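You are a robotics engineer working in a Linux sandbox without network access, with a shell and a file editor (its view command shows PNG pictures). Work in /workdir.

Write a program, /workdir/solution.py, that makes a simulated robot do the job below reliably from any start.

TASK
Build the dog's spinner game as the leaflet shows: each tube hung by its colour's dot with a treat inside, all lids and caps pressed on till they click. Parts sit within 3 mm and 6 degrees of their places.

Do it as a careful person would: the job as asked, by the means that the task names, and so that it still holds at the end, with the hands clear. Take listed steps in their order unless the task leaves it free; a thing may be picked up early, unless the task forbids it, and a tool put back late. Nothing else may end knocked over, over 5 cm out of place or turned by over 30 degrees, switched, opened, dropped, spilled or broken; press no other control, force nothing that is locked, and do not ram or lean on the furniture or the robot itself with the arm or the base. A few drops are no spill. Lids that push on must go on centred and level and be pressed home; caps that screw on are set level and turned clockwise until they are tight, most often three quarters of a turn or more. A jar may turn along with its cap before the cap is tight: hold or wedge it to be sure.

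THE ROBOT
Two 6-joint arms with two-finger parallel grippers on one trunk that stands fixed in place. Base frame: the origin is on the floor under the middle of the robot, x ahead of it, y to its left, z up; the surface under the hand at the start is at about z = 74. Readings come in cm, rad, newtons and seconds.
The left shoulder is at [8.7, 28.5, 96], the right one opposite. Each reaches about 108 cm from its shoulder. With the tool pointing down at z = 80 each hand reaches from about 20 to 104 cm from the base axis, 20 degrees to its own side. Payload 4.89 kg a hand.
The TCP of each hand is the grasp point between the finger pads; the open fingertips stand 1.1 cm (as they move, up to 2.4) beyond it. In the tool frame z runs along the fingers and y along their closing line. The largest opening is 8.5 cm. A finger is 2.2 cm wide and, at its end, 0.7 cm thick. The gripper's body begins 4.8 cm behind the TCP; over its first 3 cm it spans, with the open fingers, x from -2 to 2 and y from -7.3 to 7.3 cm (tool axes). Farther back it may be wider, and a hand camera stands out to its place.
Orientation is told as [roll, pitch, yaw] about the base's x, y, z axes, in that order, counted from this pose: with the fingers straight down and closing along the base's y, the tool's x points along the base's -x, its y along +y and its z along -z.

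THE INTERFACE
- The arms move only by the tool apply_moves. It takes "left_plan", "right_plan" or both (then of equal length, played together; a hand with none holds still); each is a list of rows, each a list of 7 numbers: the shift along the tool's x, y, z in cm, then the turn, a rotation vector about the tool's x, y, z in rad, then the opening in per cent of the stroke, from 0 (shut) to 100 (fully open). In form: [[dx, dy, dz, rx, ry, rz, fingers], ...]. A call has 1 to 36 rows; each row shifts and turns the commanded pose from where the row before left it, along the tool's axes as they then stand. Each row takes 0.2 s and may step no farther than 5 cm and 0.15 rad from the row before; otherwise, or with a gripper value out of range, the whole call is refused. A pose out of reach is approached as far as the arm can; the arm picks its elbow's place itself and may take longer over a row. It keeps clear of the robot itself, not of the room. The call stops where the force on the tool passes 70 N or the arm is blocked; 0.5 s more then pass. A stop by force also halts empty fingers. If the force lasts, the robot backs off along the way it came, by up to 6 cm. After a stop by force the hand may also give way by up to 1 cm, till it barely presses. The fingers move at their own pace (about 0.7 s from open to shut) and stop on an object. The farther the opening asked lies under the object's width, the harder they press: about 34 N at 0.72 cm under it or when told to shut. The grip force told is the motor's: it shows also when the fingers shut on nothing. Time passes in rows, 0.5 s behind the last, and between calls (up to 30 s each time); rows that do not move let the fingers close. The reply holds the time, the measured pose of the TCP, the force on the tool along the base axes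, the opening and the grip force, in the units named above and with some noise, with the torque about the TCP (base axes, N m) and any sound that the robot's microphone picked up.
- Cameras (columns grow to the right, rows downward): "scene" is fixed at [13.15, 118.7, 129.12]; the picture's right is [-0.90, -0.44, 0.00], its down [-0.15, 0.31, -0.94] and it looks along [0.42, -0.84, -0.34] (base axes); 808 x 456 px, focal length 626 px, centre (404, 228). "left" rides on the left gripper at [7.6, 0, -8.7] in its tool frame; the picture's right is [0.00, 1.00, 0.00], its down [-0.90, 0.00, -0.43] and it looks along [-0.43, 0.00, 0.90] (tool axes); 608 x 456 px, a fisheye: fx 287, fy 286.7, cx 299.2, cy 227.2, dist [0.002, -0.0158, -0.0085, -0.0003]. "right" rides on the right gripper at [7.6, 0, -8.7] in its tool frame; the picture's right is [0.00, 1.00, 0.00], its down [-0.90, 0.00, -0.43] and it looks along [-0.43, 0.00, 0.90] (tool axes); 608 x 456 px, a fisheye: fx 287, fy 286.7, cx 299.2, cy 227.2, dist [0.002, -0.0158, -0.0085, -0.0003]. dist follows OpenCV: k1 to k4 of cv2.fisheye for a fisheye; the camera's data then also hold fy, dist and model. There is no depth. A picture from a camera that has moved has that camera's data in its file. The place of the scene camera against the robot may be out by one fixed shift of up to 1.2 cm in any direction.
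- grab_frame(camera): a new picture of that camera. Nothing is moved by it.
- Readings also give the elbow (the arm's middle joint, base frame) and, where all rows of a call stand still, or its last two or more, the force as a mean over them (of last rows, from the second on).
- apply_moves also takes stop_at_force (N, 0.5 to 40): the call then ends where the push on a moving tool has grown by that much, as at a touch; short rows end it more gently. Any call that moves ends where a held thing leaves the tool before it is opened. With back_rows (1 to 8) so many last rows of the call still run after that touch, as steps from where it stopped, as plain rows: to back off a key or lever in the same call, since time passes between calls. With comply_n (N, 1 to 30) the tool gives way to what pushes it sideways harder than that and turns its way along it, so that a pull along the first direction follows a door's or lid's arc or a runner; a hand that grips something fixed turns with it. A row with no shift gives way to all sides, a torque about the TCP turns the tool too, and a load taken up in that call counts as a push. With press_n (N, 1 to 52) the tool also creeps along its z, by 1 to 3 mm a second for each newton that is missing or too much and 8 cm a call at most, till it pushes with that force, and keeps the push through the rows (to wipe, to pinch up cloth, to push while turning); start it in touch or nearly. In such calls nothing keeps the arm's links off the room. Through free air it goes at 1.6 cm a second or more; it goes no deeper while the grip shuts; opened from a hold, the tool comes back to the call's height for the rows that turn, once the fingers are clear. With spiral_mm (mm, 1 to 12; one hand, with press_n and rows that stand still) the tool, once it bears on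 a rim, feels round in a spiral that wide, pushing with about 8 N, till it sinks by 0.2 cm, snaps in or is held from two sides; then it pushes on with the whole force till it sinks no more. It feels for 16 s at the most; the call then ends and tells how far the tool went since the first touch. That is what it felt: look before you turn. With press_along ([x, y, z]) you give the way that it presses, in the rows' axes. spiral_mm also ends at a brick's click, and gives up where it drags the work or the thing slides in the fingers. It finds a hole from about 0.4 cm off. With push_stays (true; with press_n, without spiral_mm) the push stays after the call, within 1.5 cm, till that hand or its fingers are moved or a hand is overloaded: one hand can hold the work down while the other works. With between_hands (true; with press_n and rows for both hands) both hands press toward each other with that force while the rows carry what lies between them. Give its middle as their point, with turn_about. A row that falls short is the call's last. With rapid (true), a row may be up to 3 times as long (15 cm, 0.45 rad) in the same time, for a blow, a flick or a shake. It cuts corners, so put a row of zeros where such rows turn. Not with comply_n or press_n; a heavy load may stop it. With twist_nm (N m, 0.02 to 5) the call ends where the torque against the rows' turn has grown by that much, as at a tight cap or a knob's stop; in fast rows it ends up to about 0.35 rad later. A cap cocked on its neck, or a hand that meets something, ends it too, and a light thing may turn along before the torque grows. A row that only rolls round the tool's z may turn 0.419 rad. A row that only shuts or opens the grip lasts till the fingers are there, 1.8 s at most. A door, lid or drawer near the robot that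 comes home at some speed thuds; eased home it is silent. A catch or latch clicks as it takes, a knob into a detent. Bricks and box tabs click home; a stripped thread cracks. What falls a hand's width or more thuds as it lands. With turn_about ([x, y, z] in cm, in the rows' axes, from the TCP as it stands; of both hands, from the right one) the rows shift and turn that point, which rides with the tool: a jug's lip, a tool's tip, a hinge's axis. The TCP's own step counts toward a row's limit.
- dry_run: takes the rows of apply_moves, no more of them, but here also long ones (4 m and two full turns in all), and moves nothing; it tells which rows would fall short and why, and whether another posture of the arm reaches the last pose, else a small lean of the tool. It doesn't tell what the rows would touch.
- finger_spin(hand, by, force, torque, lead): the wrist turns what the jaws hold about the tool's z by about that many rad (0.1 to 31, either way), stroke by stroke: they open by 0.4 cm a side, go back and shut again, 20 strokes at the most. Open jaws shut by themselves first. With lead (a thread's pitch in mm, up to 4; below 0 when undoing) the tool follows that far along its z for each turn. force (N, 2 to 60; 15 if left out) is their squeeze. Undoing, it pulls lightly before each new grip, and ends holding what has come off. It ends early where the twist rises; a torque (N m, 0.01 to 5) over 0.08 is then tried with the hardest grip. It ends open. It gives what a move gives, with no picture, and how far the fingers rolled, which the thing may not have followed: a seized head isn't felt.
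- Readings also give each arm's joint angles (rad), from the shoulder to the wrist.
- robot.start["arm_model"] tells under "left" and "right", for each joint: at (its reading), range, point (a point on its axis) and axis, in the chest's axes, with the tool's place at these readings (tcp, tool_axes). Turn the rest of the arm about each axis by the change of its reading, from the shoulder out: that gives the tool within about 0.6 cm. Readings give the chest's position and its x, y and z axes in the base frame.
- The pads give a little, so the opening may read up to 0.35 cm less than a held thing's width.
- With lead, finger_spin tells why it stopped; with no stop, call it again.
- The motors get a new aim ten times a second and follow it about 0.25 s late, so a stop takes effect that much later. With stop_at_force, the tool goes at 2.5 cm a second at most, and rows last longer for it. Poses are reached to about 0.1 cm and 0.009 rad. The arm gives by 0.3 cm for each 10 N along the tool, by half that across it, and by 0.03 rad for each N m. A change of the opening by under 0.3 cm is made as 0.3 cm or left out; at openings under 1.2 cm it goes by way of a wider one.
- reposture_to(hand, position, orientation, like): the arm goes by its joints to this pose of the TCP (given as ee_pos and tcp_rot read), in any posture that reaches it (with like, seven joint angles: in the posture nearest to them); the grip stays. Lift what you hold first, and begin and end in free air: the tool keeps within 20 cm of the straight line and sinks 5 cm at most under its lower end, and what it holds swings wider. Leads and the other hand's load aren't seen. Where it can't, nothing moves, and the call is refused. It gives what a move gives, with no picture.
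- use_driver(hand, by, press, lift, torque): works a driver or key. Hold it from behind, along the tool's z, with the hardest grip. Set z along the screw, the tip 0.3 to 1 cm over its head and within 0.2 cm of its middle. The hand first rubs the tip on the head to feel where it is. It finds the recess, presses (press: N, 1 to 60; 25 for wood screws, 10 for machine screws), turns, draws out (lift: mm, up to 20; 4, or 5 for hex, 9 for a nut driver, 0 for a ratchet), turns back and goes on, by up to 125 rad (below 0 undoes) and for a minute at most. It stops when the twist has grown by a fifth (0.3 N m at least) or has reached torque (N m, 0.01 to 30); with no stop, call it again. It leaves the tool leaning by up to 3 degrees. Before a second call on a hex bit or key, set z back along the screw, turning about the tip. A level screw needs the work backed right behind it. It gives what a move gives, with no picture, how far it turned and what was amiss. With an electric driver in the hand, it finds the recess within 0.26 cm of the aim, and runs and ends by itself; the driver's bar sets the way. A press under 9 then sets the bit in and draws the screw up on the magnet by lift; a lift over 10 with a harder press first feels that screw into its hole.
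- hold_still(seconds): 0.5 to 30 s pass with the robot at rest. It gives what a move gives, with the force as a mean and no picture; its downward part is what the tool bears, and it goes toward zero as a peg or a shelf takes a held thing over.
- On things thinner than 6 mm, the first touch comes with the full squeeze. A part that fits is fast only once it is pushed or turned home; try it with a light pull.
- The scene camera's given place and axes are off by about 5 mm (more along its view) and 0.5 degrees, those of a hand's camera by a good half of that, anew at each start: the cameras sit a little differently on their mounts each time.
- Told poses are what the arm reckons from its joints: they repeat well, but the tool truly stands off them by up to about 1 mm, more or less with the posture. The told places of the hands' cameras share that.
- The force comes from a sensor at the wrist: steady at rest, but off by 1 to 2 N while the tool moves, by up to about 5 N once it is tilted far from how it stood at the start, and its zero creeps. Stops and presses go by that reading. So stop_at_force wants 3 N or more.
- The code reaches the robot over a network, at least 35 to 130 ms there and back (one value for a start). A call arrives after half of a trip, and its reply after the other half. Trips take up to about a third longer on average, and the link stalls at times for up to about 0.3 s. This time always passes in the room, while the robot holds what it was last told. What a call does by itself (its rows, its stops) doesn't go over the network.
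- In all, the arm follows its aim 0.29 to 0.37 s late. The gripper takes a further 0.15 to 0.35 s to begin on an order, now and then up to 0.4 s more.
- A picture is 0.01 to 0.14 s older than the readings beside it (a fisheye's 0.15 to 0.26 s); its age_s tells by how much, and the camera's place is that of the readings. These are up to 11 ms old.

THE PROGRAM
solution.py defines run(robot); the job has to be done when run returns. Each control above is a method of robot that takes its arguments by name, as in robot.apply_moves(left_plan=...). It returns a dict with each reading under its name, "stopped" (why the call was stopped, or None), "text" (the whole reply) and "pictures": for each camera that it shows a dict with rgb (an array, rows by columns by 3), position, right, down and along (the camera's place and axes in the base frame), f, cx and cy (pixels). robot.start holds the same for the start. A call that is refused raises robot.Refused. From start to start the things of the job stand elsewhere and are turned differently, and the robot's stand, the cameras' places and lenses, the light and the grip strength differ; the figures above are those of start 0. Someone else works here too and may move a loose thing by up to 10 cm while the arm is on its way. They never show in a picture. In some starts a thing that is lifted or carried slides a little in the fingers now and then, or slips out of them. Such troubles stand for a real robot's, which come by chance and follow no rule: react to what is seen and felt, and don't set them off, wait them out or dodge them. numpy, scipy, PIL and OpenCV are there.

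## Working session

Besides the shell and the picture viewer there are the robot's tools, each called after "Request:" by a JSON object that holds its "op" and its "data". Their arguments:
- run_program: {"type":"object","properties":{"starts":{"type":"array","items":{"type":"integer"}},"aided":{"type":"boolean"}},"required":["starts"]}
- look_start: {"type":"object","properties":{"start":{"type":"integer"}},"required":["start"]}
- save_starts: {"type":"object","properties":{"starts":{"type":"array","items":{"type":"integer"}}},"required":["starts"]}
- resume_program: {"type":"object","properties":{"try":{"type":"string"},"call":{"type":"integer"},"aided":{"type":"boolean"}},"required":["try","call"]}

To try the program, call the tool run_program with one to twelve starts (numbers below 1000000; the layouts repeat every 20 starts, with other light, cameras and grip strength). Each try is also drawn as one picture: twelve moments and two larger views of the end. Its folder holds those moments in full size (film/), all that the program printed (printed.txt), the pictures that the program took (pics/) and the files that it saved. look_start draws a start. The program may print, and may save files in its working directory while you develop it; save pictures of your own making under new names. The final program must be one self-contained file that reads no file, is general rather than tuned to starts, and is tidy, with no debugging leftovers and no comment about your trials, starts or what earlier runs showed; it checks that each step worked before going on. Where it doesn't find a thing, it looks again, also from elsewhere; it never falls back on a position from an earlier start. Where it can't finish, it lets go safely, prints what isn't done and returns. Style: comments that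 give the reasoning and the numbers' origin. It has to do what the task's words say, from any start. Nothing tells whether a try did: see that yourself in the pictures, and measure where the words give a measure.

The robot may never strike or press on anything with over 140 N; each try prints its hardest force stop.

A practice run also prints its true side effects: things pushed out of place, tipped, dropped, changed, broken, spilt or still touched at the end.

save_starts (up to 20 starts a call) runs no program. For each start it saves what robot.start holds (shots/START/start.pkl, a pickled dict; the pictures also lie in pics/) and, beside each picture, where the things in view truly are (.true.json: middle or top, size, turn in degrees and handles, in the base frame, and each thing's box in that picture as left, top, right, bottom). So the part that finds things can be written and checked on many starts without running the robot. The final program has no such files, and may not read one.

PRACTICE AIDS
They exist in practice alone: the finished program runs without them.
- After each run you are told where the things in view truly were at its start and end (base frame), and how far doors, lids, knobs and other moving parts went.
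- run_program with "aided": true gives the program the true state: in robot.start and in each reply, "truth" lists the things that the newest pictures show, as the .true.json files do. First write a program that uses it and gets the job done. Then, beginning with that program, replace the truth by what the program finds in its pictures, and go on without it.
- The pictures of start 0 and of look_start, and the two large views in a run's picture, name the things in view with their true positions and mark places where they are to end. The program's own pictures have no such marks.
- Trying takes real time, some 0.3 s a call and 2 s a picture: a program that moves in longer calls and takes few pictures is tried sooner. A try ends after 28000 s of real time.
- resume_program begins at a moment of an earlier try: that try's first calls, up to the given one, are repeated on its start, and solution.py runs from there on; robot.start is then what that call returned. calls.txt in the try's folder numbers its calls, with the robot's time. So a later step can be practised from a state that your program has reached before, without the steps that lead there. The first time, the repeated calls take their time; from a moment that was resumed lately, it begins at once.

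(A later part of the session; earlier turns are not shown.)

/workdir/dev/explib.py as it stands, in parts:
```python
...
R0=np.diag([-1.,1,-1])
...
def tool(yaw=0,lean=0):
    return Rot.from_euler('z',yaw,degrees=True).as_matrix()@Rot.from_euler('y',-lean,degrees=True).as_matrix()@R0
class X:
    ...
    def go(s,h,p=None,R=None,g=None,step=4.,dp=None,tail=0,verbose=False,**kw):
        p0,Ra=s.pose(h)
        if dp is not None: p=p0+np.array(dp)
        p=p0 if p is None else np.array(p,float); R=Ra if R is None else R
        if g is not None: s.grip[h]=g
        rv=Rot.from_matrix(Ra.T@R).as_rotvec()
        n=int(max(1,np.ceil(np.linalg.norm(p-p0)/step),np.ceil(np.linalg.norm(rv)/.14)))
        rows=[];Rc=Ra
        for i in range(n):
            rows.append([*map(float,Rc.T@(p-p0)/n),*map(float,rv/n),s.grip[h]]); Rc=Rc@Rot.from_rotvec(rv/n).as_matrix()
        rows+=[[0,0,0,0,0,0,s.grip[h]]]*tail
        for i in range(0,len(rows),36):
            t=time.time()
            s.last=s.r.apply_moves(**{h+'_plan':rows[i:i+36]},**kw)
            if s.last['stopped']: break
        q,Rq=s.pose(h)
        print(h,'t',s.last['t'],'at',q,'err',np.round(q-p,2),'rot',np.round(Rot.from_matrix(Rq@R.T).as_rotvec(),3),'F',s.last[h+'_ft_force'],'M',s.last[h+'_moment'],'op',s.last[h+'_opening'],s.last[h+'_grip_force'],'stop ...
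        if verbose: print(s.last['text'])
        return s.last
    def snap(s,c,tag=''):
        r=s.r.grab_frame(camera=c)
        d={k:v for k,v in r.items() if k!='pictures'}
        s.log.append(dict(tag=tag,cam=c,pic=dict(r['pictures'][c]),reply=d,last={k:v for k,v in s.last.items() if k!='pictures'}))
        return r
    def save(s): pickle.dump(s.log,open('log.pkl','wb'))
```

```bash
cd /workdir; cat > dev/mont.py <<'E'
import sys,glob,cv2,numpy as np,pickle
def montage(ims,cols,out,scale=1.0):
    h=max(i.shape[0] for i in ims); w=max(i.shape[1] for i in ims)
    rows=(len(ims)+cols-1)//cols
    M=np.zeros((rows*h,cols*w,3),np.uint8)
    for k,i in enumerate(ims): M[k//cols*h:k//cols*h+i.shape[0],k%cols*w:k%cols*w+i.shape[1]]=i
    if scale!=1: M=cv2.resize(M,None,fx=scale,fy=scale,interpolation=cv2.INTER_AREA if scale<1 else cv2.INTER_CUBIC)
    cv2.imwrite(out,M)
if __name__=='__main__':
    d=sys.argv[1]; cols=int(sys.argv[2]); sc=float(sys.argv[3]); ims=[]
    for n in sys.argv[4:]:
        f=sorted(glob.glob(f'{d}/pics/{int(n):03d}_*.png'))[0]; im=cv2.imread(f)
        cv2.putText(im,n,(4,20),0,.7,(0,255,255),2); ims.append(im)
    montage(ims,cols,'/workdir/v/m.png',sc)
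E
python3 dev/mont.py runs/003_start0 3 1 4 7 21 27 32 35 39 42 44
```

```text
(no output)
```

View /workdir/v/m.png

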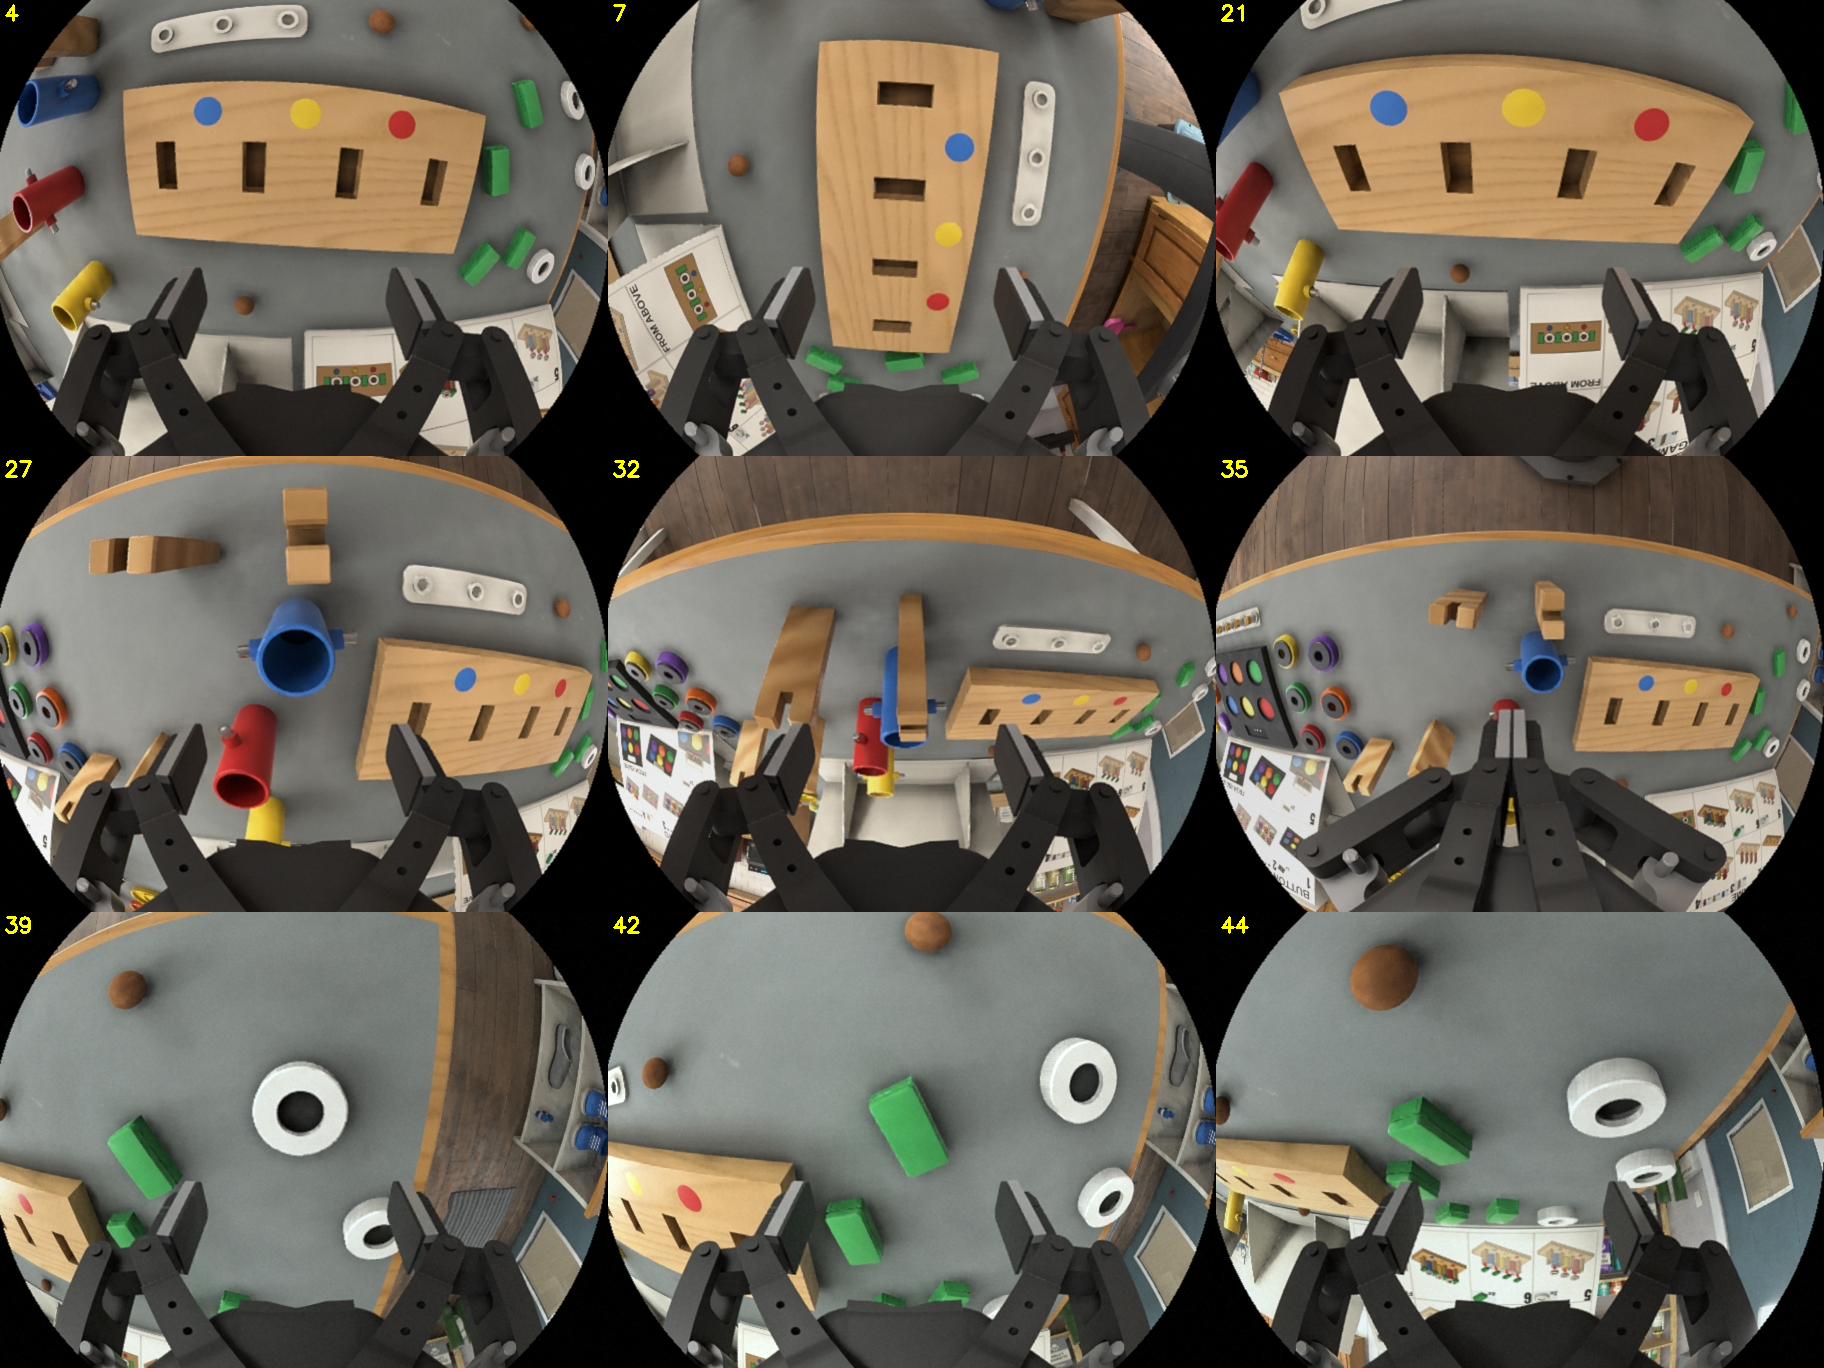

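```bash
cd /workdir; cat > dev/v0.py <<'E'
import numpy as np, cv2, pickle
from scipy.spatial.transform import Rotation as Rot
from scipy.optimize import least_squares
from scipy.ndimage import map_coordinates
class Cam:
    def __init__(s,pic,corr=np.zeros(6)):
        s.pic=pic; s.rgb=pic['rgb']
        R=np.array([pic['right'],pic['down'],pic['along']],float); u,_,vt=np.linalg.svd(R); s.R0=u@vt; s.p0=np.array(pic['position'],float)
        s.f=np.array([pic['f'],pic.get('fy',pic['f'])]); s.c=np.array([pic['cx'],pic['cy']]); s.k=pic.get('dist'); s.fish=pic.get('model')=='fisheye'
        s.set(corr)
    def set(s,corr):
        s.p=s.p0+s.R0.T@corr[:3]; s.R=Rot.from_rotvec(corr[3:6]).as_matrix()@s.R0; return s
    def proj(s,X):
        Y=(np.asarray(X,float)-s.p)@s.R.T
        if not s.fish: return Y[...,:2]/Y[...,2:]*s.f+s.c
        r=np.hypot(Y[...,0],Y[...,1])+1e-12; t=np.arctan2(r,Y[...,2]); t2=np.minimum(t,1.5)**2;k=s.k
        d=t*(1+t2*(k[0]+t2*(k[1]+t2*(k[2]+t2*k[3]))))
        return Y[...,:2]*(d/r)[...,None]*s.f+s.c
    def ray(s,uv):
        q=(np.asarray(uv,float)-s.c)/s.f
        if not s.fish: v=np.concatenate([q,np.ones_like(q[...,:1])],-1); return v@s.R/np.linalg.norm(v,axis=-1,keepdims=True)
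        d=np.linalg.norm(q,axis=-1)+1e-12; t=d.copy(); k=s.k
        for _ in range(20):
            t2=np.minimum(t,1.4)**2; t=d/(1+t2*(k[0]+t2*(k[1]+t2*(k[2]+t2*k[3]))))
        return np.concatenate([q*(np.sin(t)/d)[...,None],np.cos(t)[...,None]],-1)@s.R
    def on(s,uv,z):
        r=s.ray(uv); return s.p+r*((z-s.p[2])/r[...,2])[...,None]
    def plane(s,o,a,b,ra,rb,res):
        A,B=np.meshgrid(np.arange(*ra,res),np.arange(*rb,res))
        uv=s.proj(np.array(o)+A[...,None]*np.array(a)+B[...,None]*np.array(b)).astype(np.float32)
        return cv2.remap(s.rgb,uv[...,0],uv[...,1],cv2.INTER_CUBIC)
def edges(cam,P,T,w):
    uv=cam.proj(P); t=cam.proj(P+.01*T)-uv; t/=np.linalg.norm(t,axis=1,keepdims=True); n=np.c_[-t[:,1],t[:,0]]
    s=np.arange(-w-1,w+1.01,.25)
    q=uv[:,None]+s[None,:,None]*n[:,None]
    im=cv2.GaussianBlur(cam.rgb.astype(np.float32),(0,0),.7)
    pr=np.stack([map_coordinates(im[...,c],[q[...,1],q[...,0]],order=3) for c in range(3)],-1)
    g=np.linalg.norm(pr[:,4:]-pr[:,:-4],axis=-1); ss=s[2:-2]
    i=np.clip((g*np.exp(-.5*(ss/w)**2)).argmax(1),1,len(ss)-2); a=np.arange(len(P))
    for _ in range(3): i=np.clip(i+(g[a,i+1]>g[a,i])*1-(g[a,i-1]>g[a,i])*1,1,len(ss)-2)
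    l,m,r=g[a,i-1],g[a,i],g[a,i+1]
    off=ss[i]+.25*np.clip(.5*(l-r)/(l-2*m+r-1e-9),-1,1)
    ok=(m>6)&(uv[:,1]>3)&(np.linalg.norm(uv-cam.c,axis=1)<280)&((uv[:,1]<258)|((abs(uv[:,0]-300)<80)&(uv[:,1]<375)))
    return uv+off[:,None]*n,n,ok
def line(a,b,n):
    a=np.array(a,float);b=np.array(b,float);t=((np.arange(n)+.5)/n*.9+.05)[:,None]
    return a+t*(b-a),np.tile((b-a)/np.linalg.norm(b-a),(n,1))
def rect(cx,cy,hx,hy,z,nx,ny):
    c=[(cx-hx,cy-hy,z),(cx+hx,cy-hy,z),(cx+hx,cy+hy,z),(cx-hx,cy+hy,z)]
    return [line(c[i],c[(i+1)%4],[nx,ny][i%2]) for i in range(4)]
def circ(cx,cy,r,z,n):
    a=np.arange(n)*2*np.pi/n
    return np.c_[cx+r*np.cos(a),cy+r*np.sin(a),z+0*a],np.c_[-np.sin(a),np.cos(a),0*a]
def cat(L): return np.vstack([l[0] for l in L]),np.vstack([l[1] for l in L])
def Rz(a): return Rot.from_euler('z',a).as_matrix()
E
cat > dev/m1.py <<'E'
from v0 import *
np.set_printoptions(precision=3,suppress=True,linewidth=150)
L=pickle.load(open('/workdir/runs/003_start0/log.pkl','rb'))
cams=[Cam(l['pic']) for l in L if l['tag']=='board']
c=cams[1]
for uv in [(166,165),(254,167),(349,172),(434,182),(207,111),(305,113),(401,124)]:
    print(Rz(np.radians(94))@(c.on(uv,76.6)-[72.8,5.4,76.6]))
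def model(x):
    pitch,hx,hy,dy,r,bx,by,sy=x[10:18]
    E=rect(0,0,bx,by,0,30,14)
    for k in range(4): E+=rect((k-1.5)*pitch,sy,hx,hy,0,4,8)
    for k in range(3): E.append(circ((k-1)*pitch,dy,r,0,20))
    P,T=cat(E); R=Rz(x[3]); return P@R.T+x[:3],T@R.T
x=np.array([72.8,5.4,76.6,np.radians(-94),0,0,0,0,0,0,7.8,.95,2.15,-4.6,1.1,16,7,0])
for w in [7,5,3,2,1.5]:
    P,T=model(x); ob=[edges(c.set(x[4:10]),P,T,w) for c in cams]
    def res(x):
        P,T=model(x)
        return np.concatenate([(((c.set(x[4:10]).proj(P)-q)*n).sum(1))[ok] for c,(q,n,ok) in zip(cams,ob)])
    r=least_squares(res,x,loss='cauchy',f_scale=w/5,x_scale='jac'); x=r.x
    print(w,x,np.median(abs(r.fun)))
P,T=model(x)
for c,(q,n,ok) in zip(cams,ob):
    c.set(x[4:10])
    f=lambda d:((c.proj((P-x[:3])@Rz(d[3]).T+x[:3]+d[:3])-q)*n).sum(1)[ok]
    r=least_squares(f,np.zeros(4),loss='cauchy',f_scale=.3); print(c.p0,r.x[:3],np.degrees(r.x[3]).round(2),np.median(abs(f(np.zeros(4)))).round(2),np.median(abs(r.fun)).round(2))
E
cd dev; python3 m1.py
```

```text
[11.643  0.174  0.   ]
[3.979 0.161 0.   ]
[-3.593  0.04   0.   ]
[-11.246   0.079   0.   ]
[ 7.862 -4.28   0.   ]
[ 0.26  -4.335  0.   ]
[-7.338 -4.356  0.   ]
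7 [72.867  5.33  76.6   -1.639  0.186  0.072 -0.659 -0.     0.002  0.     7.833  0.933  2.137 -4.605  1.166 16.07   7.053  0.012] 0.1903869162688792
5 [72.875  5.33  76.631 -1.639  0.188  0.089 -0.679 -0.     0.002  0.     7.83   0.933  2.136 -4.613  1.189 16.065  7.042  0.004] 0.1679683435010284
3 [72.878  5.329 76.628 -1.639  0.185  0.087 -0.663 -0.001  0.001  0.001  7.825  0.933  2.135 -4.613  1.187 16.057  7.035  0.001] 0.16233130200627727
2 [72.88   5.328 76.627 -1.638  0.183  0.084 -0.652 -0.001  0.001  0.001  7.822  0.934  2.134 -4.613  1.186 16.05   7.03  -0.001] 0.16039834982583873
1.5 [72.881  5.328 76.625 -1.638  0.182  0.081 -0.648 -0.001  0.001  0.001  7.821  0.935  2.134 -4.613  1.185 16.049  7.029 -0.002] 0.15902256786035274
[ 60.4    0.01 106.7 ] [ 0.017 -0.001 -0.023] 0.01 0.12 0.12
[67.43  5.03 98.73] [ 0.007 -0.007  0.02 ] 0.01 0.12 0.1
[71.97 -5.65 98.75] [-0.025  0.019 -0.022] -0.02 0.23 0.13
[79.14  8.68 98.79] [-0.015  0.005 -0.009] -0.05 0.15 0.11
[79.07  8.64 98.67] [ 0.019  0.027 -0.011] -0.04 0.25 0.1
[79.08  8.81 98.69] [-0.001 -0.01   0.005] -0.04 0.14 0.14
[ 79.49   3.62 100.75] [-0.001 -0.011 -0.024] 0.02 0.14 0.11
[ 64.35   5.01 100.81] [-0.021 -0.015  0.023] 0.03 0.17 0.13
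[61.44  5.07 90.63] [-0.004  0.01   0.004] 0.07 0.14 0.13
```

```bash
cd /workdir; cat dev/explib.py > solution.py; cat >> solution.py <<'E'
def run(robot):
    x=X(robot)
    # left camera calibration views
    x.go('right',[55,-45,102],tool(0))
    for p,yaw,lean in [([72,8,92],0,0),([72,5,90],-70,0),([72,5,90],0,0),([72,5,90],80,0),([72,5,87],0,25)]:
        x.go('left',p,tool(yaw,lean),tail=2); x.snap('left','board')
    x.go('left',[62,34,90],tool(0))
    for p,yaw,lean in [([66,29.2,79],0,0),([63,30,78.5],0,40),([67,39.2,79],0,0),([61,39.2,78.5],0,40)]:
        x.go('left',p,tool(yaw,lean),tail=2); x.snap('left','caps')
    # take a cap by its ends and show its underside
    x.go('left',[64.4,29.2,84],tool(-64),g=75,tail=3); x.snap('left','capgrasp')
    x.go('left',[64.4,29.2,76.45],tail=1,stop_at_force=8); x.go('left',g=0,tail=1,verbose=True); x.snap('left','capgrasp')
    x.go('left',dp=[0,0,12],tail=2); x.snap('left','capgrasp')
    x.go('right',[60,-30,100],tool(0))
    x.go('right',[53,-25.3,88],tool(0,35),tail=2); x.snap('right','post')
    x.go('right',[60,-25.3,88.5],tool(0,0),tail=2); x.snap('right','post')
    x.go('right',[66,-17,88.5],tool(0,0),tail=2); x.snap('right','tube')
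    x.go('right',[83,-20.9,92],tool(0,30),tail=2)
    x.go('right',[84,-20.9,87],tool(0,30),tail=2); x.snap('right','tube')
    x.go('right',[70,-20,100],tool(0,0))
    x.go('right',[52,-12,106],tool(0,0))
    # hands face each other
    Rl=Rot.from_euler('x',-75,degrees=True).as_matrix()@tool(-90)
    x.go('left',[62,25,104],tool(-90)); x.go('left',[62,8,104],Rl,tail=2)
    Rr=Rot.from_euler('x',75,degrees=True).as_matrix()@tool(90)
    x.go('right',[62,-20,108],tool(90)); x.go('right',[62,-10,108],Rr,tail=2); x.snap('right','under')
    x.go('right',[62,-1,109],Rr,tail=2); x.snap('right','under'); x.snap('left','under')
    x.go('left',[62,30,104],tool(-90)); x.go('left',[64.4,29.2,82],tool(-64)); x.go('left',[64.4,29.2,76.4],stop_at_force=5); x.go('left',g=75,tail=1)
    x.go('left',dp=[0,0,8]); x.go('left',[61.3,39.2,84],tool(-90)); x.go('left',[61.3,39.2,76.45],stop_at_force=8); x.go('left',g=0,tail=1); x.snap('left','lidgrasp')
    x.go('left',[62,25,104],tool(-90)); x.go('left',[62,8,104],Rl,tail=2); x.snap('right','under')
    x.snap('scene')
    x.save()
E
cat > dev/top.py <<'E'
from v0 import *
from mont import montage
import json
ims=[]
for i in [1,5,13,14,17,18]:
    s=pickle.load(open(f'/workdir/shots/{i}/start.pkl','rb')); c=Cam(s['pictures']['scene'])
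    im=c.plane([0,0,74],[0,-1,0],[-1,0,0],(-60,75),(-125,-25),.25)[:,:,::-1].copy()
    for x in range(30,125,10): cv2.line(im,(0,int((125-x)*4)),(12,int((125-x)*4)),(0,255,255)); cv2.putText(im,str(x),(14,int((125-x)*4)+4),0,.4,(0,255,255))
    for y in range(-70,60,10): cv2.line(im,(int((60-y)*4),390),(int((60-y)*4),400),(0,255,255)); cv2.putText(im,str(y),(int((60-y)*4)-10,386),0,.4,(0,255,255))
    ims.append(im)
montage(ims,3,'/workdir/v/top.png')
E
cd dev; python3 top.py
```

```text
(no output)
```

Request:
{"op": "run_program", "data": {"starts": [0]}}

```text
start 0: the program ran to its end; ended at 94 s after 60 calls; force stops 0; side effects: wj tube lid1 is still touched; picture: runs/004_start0/film.png
truly, at the start (base frame, cm): spinner board middle [72.8, 5.4, 75.3], turned -94.0 degrees; forked post middle [57.3, -16.5, 79.6], turned -88.0 degrees; forked post middle [80.1, -42.0, 79.6], turned -4.0 degrees; forked post middle [76.9, -30.9, 79.6], turned 133.0 degrees; forked post middle [57.2, -25.3, 79.6], turned -9.0 degrees; red tube middle [73.4, -21.1, 78.6], turned 23.0 degrees; treat ball middle [88.4, -0.9, 75.1], turned 159.0 degrees; yellow tube middle [86.0, -20.9, 78.6], turned 90.0 degrees; treat ball middle [54.1, 30.1, 75.1], turned -176.0 degrees; blue tube middle [63.7, -17.1, 78.6], turned 97.0 degrees; treat ball middle [59.8, 12.0, 75.1], turned -76.0 degrees; post cap middle [81.7, 32.5, 74.8], turned 71.0 degrees; post cap middle [83.6, 26.4, 74.8], turned -123.0 degrees; post cap middle [72.3, 25.5, 74.8], turned -76.0 degrees; post cap middle [64.4, 29.2, 74.8], turned -64.0 degrees; tube lid middle [61.3, 39.2, 74.7], turned -6.0 degrees
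truly, at the end (base frame, cm): spinner board middle [72.8, 5.4, 75.3], turned -94.0 degrees; forked post middle [57.3, -16.5, 79.6], turned -88.0 degrees; forked post middle [80.1, -42.0, 79.6], turned -4.0 degrees; forked post middle [76.9, -30.9, 79.6], turned 133.0 degrees; forked post middle [57.2, -25.3, 79.6], turned -9.0 degrees; red tube middle [73.4, -21.1, 78.6], turned 23.0 degrees; treat ball middle [88.4, -0.9, 75.1], turned 159.0 degrees; yellow tube middle [86.0, -20.9, 78.6], turned 90.0 degrees; treat ball middle [54.1, 30.1, 75.1], turned -176.0 degrees; blue tube middle [63.7, -17.1, 78.6], turned 97.0 degrees; treat ball middle [59.8, 12.0, 75.1], turned -76.0 degrees; post cap middle [81.7, 32.5, 74.8], turned 71.0 degrees; post cap middle [83.6, 26.4, 74.8], turned -123.0 degrees; post cap middle [72.3, 25.5, 74.8], turned -76.0 degrees; post cap middle [64.5, 29.2, 74.8], turned -64.0 degrees; tube lid middle [62.0, 6.3, 103.6], turned -2.0 degrees
e [] 1.9
right t 57.2 at [ 52.03 -12.1  106.08] err [ 0.03 -0.1   0.08] rot [0. 0. 0.] F [0.4, 0.0, 0.3] M [0.01, 0.06, -0.03] op 8.53 0.1 stop None [] 2.2
left t 58.9 at [ 62.06  24.99 103.96] err [ 0.06 -0.01 -0.04] rot [ 0.002 -0.    -0.002] F [0.1, -0.5, -0.6] M [0.07, 0.02, 0.0] op 4.9 33.1 stop None [] 2.6
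left t 62.1 at [ 62.     7.96 104.04] err [ 0.   -0.04  0.04] rot [0.002 0.003 0.006] F [2.0, -0.2, 1.0] M [0.19, 0.11, -0.4] op 4.9 33.5 stop None [] 4.8
right t 65.2 at [ 62.06 -19.98 107.92] err [ 0.06  0.02 -0.08] rot [0.003 0.009 0.005] F [-0.6, 0.4, 0.5] M [-0.06, -0.06, -0.02] op 8.53 0.0 stop None [] 3.6
right t 68.4 at [ 62.02  -9.97 108.  ] err [0.02 0.03 0.  ] rot [-0.004 -0.009 -0.004] F [-0.4, -0.3, 0.2] M [-0.04, -0.02, -0.02] op 8.53 0.1 stop None [] 3.9
right t 70.2 at [ 61.93  -1.04 108.96] err [-0.07 -0.04 -0.04] rot [ 0.002  0.004 -0.   ] F [-0.6, -0.2, -0.2] M [0.02, -0.04, -0.06] op 8.53 0.1 stop None [] 2.3
left t 73.1 at [ 62.09  29.99 103.93] err [ 0.09 -0.01 -0.07] rot [-0.005  0.    -0.001] F [-0.2, -1.0, -0.3] M [0.14, -0.05, -0.02] op 4.9 33.3 stop None [] 4.3
left t 75.0 at [64.4  29.26 81.96] err [ 0.    0.06 -0.04] rot [ 0.004  0.002 -0.003] F [-0.3, -0.5, 0.2] M [0.06, -0.04, -0.02] op 4.9 33.6 stop None [] 3.0
left t 78.0 at [64.47 29.22 76.45] err [0.07 0.02 0.05] rot [-0.     0.    -0.002] F [-0.5, -0.4, 1.8] M [0.02, -0.06, -0.01] op 4.9 33.4 stop None [] 4.0
left t 79.5 at [64.47 29.23 76.45] err [0.   0.01 0.  ] rot [0. 0. 0.] F [0.0, -0.4, 0.3] M [0.03, -0.02, -0.01] op 6.44 0.1 stop None [] 1.3
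left t 80.7 at [64.49 29.21 84.44] err [ 0.02 -0.02 -0.01] rot [-0.001 -0.003 -0.   ] F [-0.6, -0.6, -0.5] M [0.1, -0.11, -0.03] op 6.44 0.1 stop None [] 0.7
left t 82.2 at [61.21 39.18 83.98] err [-0.09 -0.02 -0.02] rot [-0.005 -0.002  0.002] F [-0.1, -0.7, 0.1] M [0.1, -0.03, -0.01] op 6.44 0.2 stop None [] 0.9
left t 86.0 at [61.34 39.23 76.47] err [0.04 0.03 0.02] rot [0.001 0.    0.002] F [-0.2, 0.2, 0.5] M [-0.04, -0.05, 0.0] op 6.44 0.0 stop None [] 2.0
left t 88.4 at [61.35 39.24 76.44] err [ 0.01  0.01 -0.03] rot [0. 0. 0.] F [-0.1, 0.4, 0.7] M [-0.06, -0.03, -0.01] op 4.9 33.6 stop None [] 2.3
left t 90.8 at [ 61.89  24.91 103.97] err [-0.11 -0.09 -0.03] rot [ 0.003  0.002 -0.002] F [-0.3, -0.4, -0.5] M [0.04, -0.04, -0.01] op 4.9 33.5 stop None [] 3.0
left t 94.0 at [ 62.03   8.02 103.99] err [ 0.03  0.02 -0.01] rot [ 0.002 -0.006 -0.002] F [1.5, -0.5, 1.0] M [0.15, 0.09, -0.33] op 4.9 33.5 stop None [] 3.8
```

View /workdir/v/top.png

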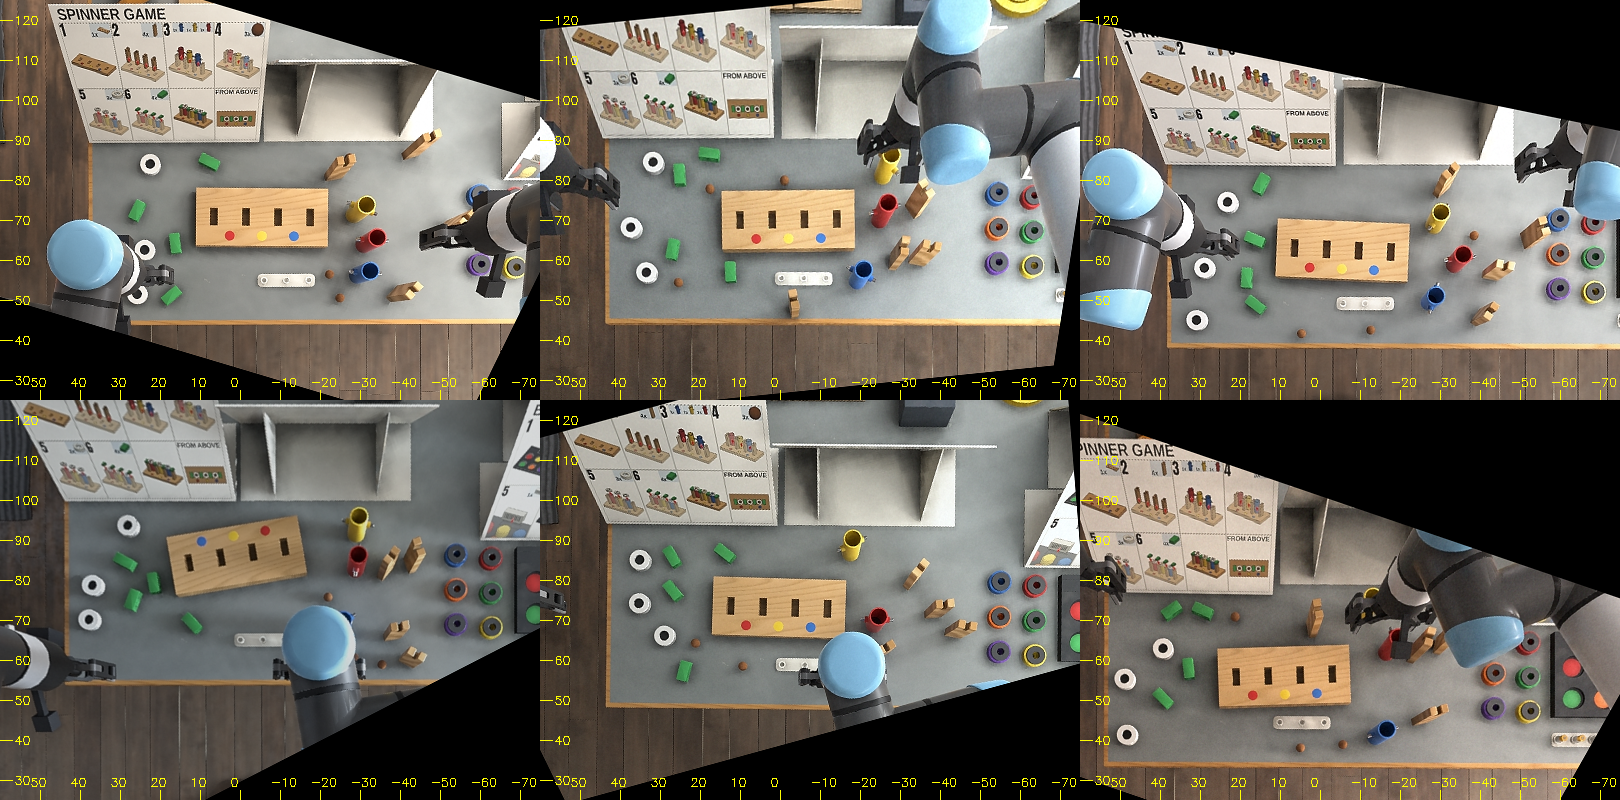

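```bash
cd /workdir; sed -n '/capgrasp/p' runs/004_start0/printed.txt; grep -n -i -E "sound|heard|click" runs/004_start0/printed.txt | head; grep -E "^left t" runs/004_start0/printed.txt | sed -n 11,14p | cut -c1-220; python3 - <<'E'
import pickle,cv2,sys
sys.path.insert(0,'dev')
from mont import montage
L=pickle.load(open('runs/004_start0/log.pkl','rb'))
print([(i,l['tag']) for i,l in enumerate(L)])
ims=[]
for i in [5,6,8,11,12,13,14,15,17,18,19,20]:
    im=cv2.resize(L[i]['pic']['rgb'][50:350,150:450,::-1],None,fx=1.5,fy=1.5,interpolation=cv2.INTER_CUBIC); cv2.putText(im,str(i),(4,20),0,.7,(0,255,255),2); ims.append(im)
montage(ims,4,'v/m.png')
E
```

```text
left t 33.3 at [64.38 29.1  84.04] err [-0.02 -0.1   0.04] rot [0. 0. 0.] F [-0.5, -0.5, 0.0] M [0.05, -0.07, 0.0] op 6.44 0.0 stop None [] 1.7
left t 37.4 at [64.35 29.25 76.4 ] err [-0.05  0.05 -0.05] rot [0. 0. 0.] F [0.0, -0.2, 0.3] M [0.0, 0.01, -0.02] op 6.44 0.0 stop None [] 2.0
left t 39.6 at [64.4  29.28 76.45] err [0.05 0.03 0.05] rot [0. 0. 0.] F [-0.2, -0.5, 0.5] M [0.08, -0.02, -0.01] op 4.9 33.6 stop None [] 2.1
left t 41.4 at [64.42 29.27 88.45] err [ 0.02 -0.01  0.  ] rot [0. 0. 0.] F [-0.3, -0.3, -0.3] M [0.03, -0.05, -0.03] op 4.9 33.7 stop None [] 2.2
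[(0, 'board'), (1, 'board'), (2, 'board'), (3, 'board'), (4, 'board'), (5, 'caps'), (6, 'caps'), (7, 'caps'), (8, 'caps'), (9, 'capgrasp'), (10, 'capgrasp'), (11, 'capgrasp'), (12, 'post'), (13, 'post'), (14, 'tube'), (15, 'tube'), (16, 'under'), (17, 'under'), (18, 'under'), (19, 'lidgrasp'), (20, 'under'), (21, '')]
```

View /workdir/v/m.png

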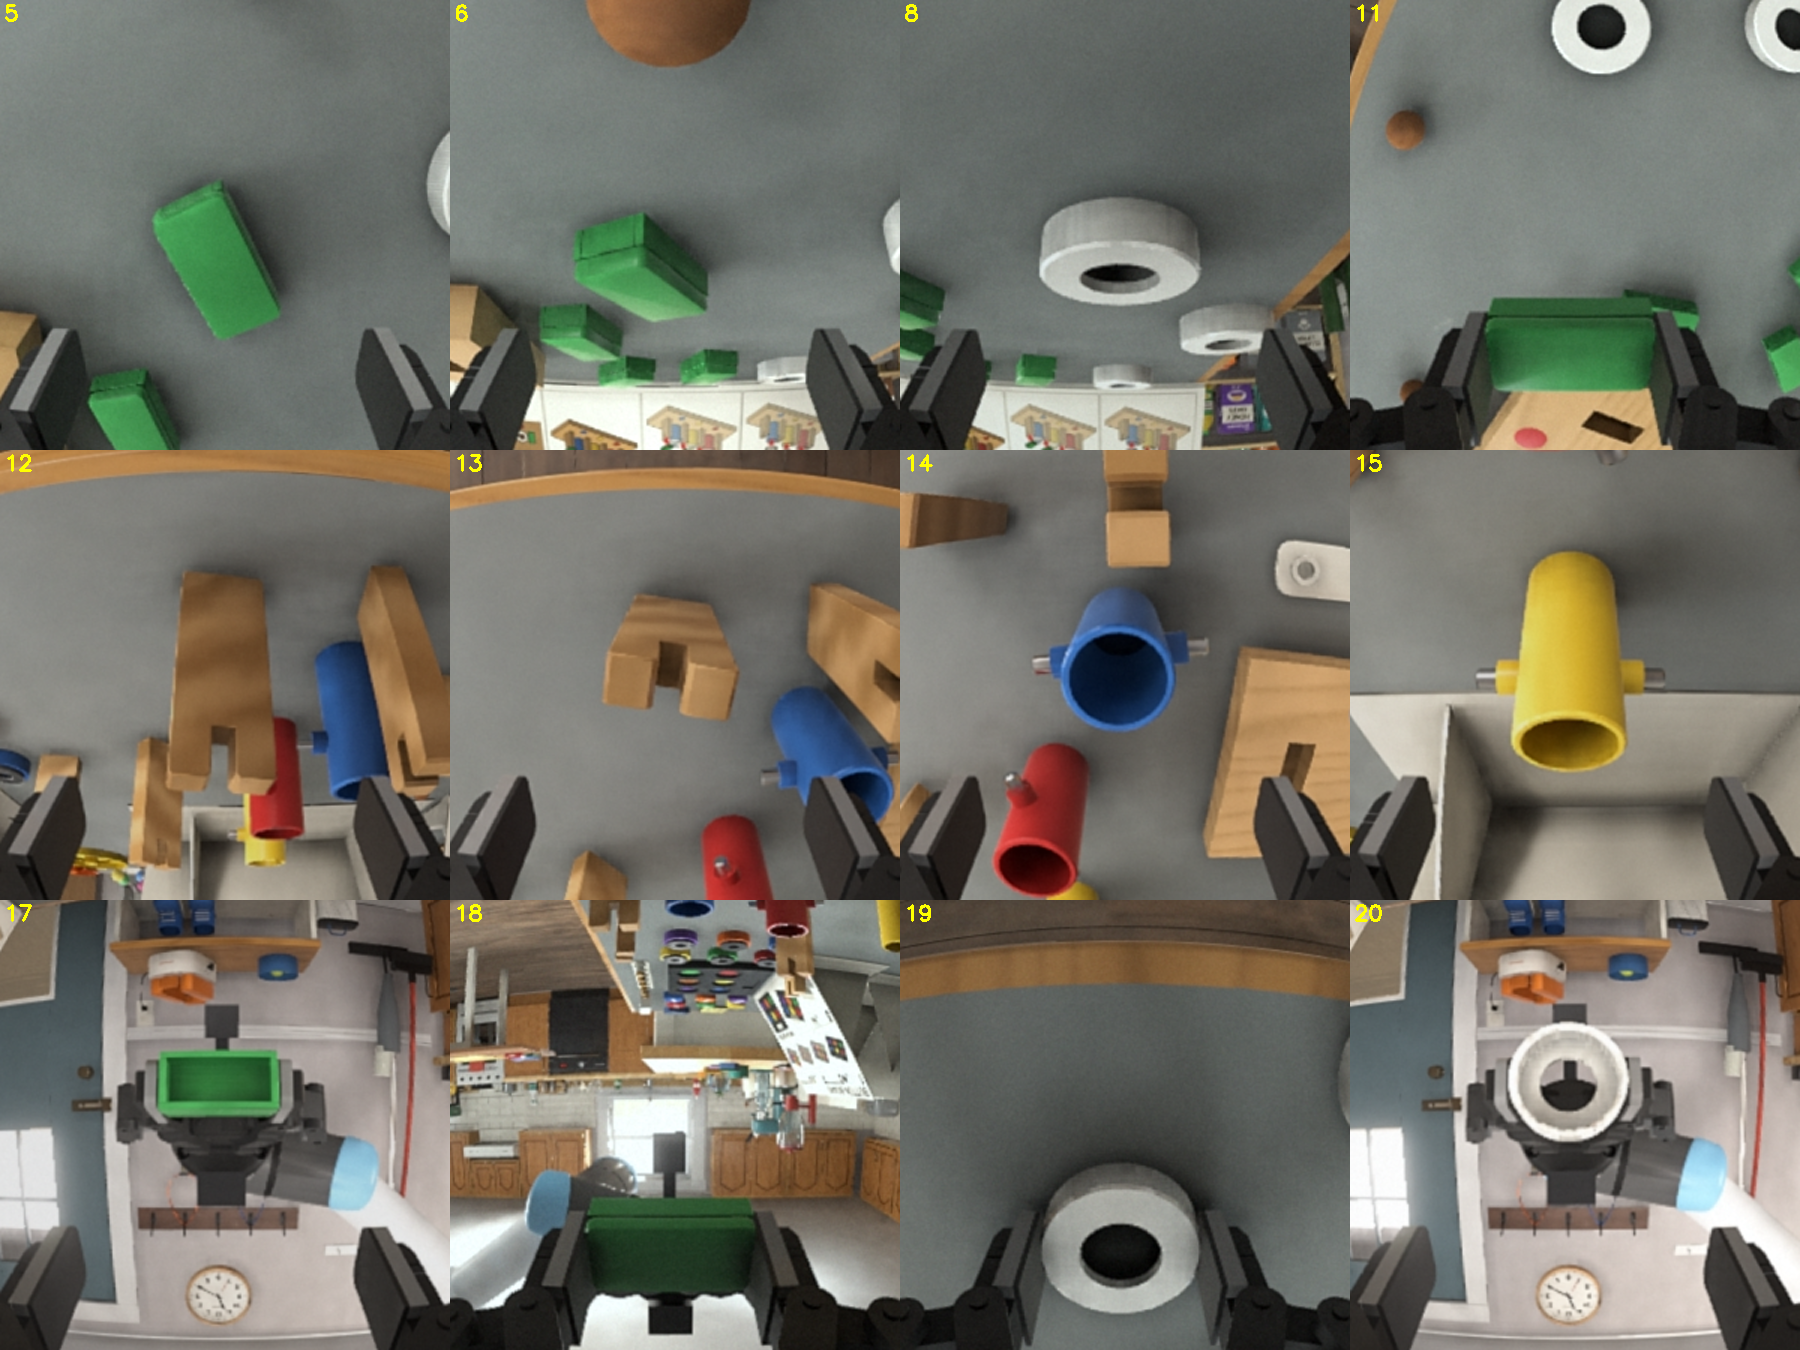

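```bash
cd /workdir/dev; cat > m2.py <<'E'
from v0 import *
from mont import montage
np.set_printoptions(precision=3,suppress=True,linewidth=150)
def model(x):
    E=rect(0,0,16,7,0,30,14)
    for k in range(4): E+=rect((k-1.5)*7.8,0,.93,2.13,0,4,8)
    for k in range(3): E.append(circ((k-1)*7.8,-4.6,1.19,0,20))
    P,T=cat(E); R=Rz(x[3]); return P@R.T+x[:3],T@R.T
def calib(cams):
    x=np.array([72.8,5.4,76.6,np.radians(-94),0,0,0,0,0,0])
    for w in [7,5,3,2,1.5]:
        P,T=model(x); ob=[edges(c.set(x[4:10]),P,T,w) for c in cams]
        def res(x):
            P,T=model(x)
            return np.concatenate([(((c.set(x[4:10]).proj(P)-q)*n).sum(1))[ok] for c,(q,n,ok) in zip(cams,ob)])
        r=least_squares(res,x,loss='cauchy',f_scale=w/5,x_scale='jac'); x=r.x
    print(x,np.median(abs(r.fun))); return x[4:10]
L3=pickle.load(open('/workdir/runs/003_start0/log.pkl','rb'));L=pickle.load(open('/workdir/runs/004_start0/log.pkl','rb'))
K={'right':calib([Cam(l['pic']) for l in L3 if l['tag']=='board']),'left':calib([Cam(l['pic']) for l in L if l['tag']=='board'])}
def C(i): return Cam(L[i]['pic'],K[L[i]['cam']])
def grid(c,o,a,b,ra,rb,res=.0125):
    im=c.plane(o,a,b,ra,rb,res)[:,:,::-1].copy()
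    for u in np.arange(np.ceil(ra[0]),ra[1]):
        for v in np.arange(np.ceil(rb[0]),rb[1]):
            cv2.drawMarker(im,(int(round((u-ra[0])/res)),int(round((v-rb[0])/res))),(255,0,255) if u or v else (0,255,255),cv2.MARKER_CROSS,7)
    return im
if __name__=='__main__':
    a=Rz(np.radians(-9))
    ims=[grid(C(12),np.array([57.2,-25.3,85.2])-.9*a[:,0],a[:,1],[0,0,-1],(-3,3),(-1,12),.0125),
     grid(C(15),[86,-20.9,83.2],[0,1,0],[0,0,-1],(-4.5,4.5),(-2,11),.0125)]
    t=[grid(C(14),[63.7,-17.1,83.2],[0,1,0],[1,0,0],(-3,3),(-3,3)),grid(C(13),[57.2,-25.3,85.2],a[:,1],a[:,0],(-3,3),(-3,3))]
    ims.append(np.vstack(t+[np.zeros((80,480,3),np.uint8)]))
    cv2.imwrite('/workdir/v/m.png',np.hstack(ims))
E
python3 m2.py
```

```text
[72.879  5.326 76.645 -1.638  0.173  0.087 -0.594 -0.001  0.001  0.001] 0.17356039711415963
[72.914  5.497 76.572 -1.639  0.14  -0.099 -0.445  0.008 -0.002 -0.004] 0.14697135072508544
```

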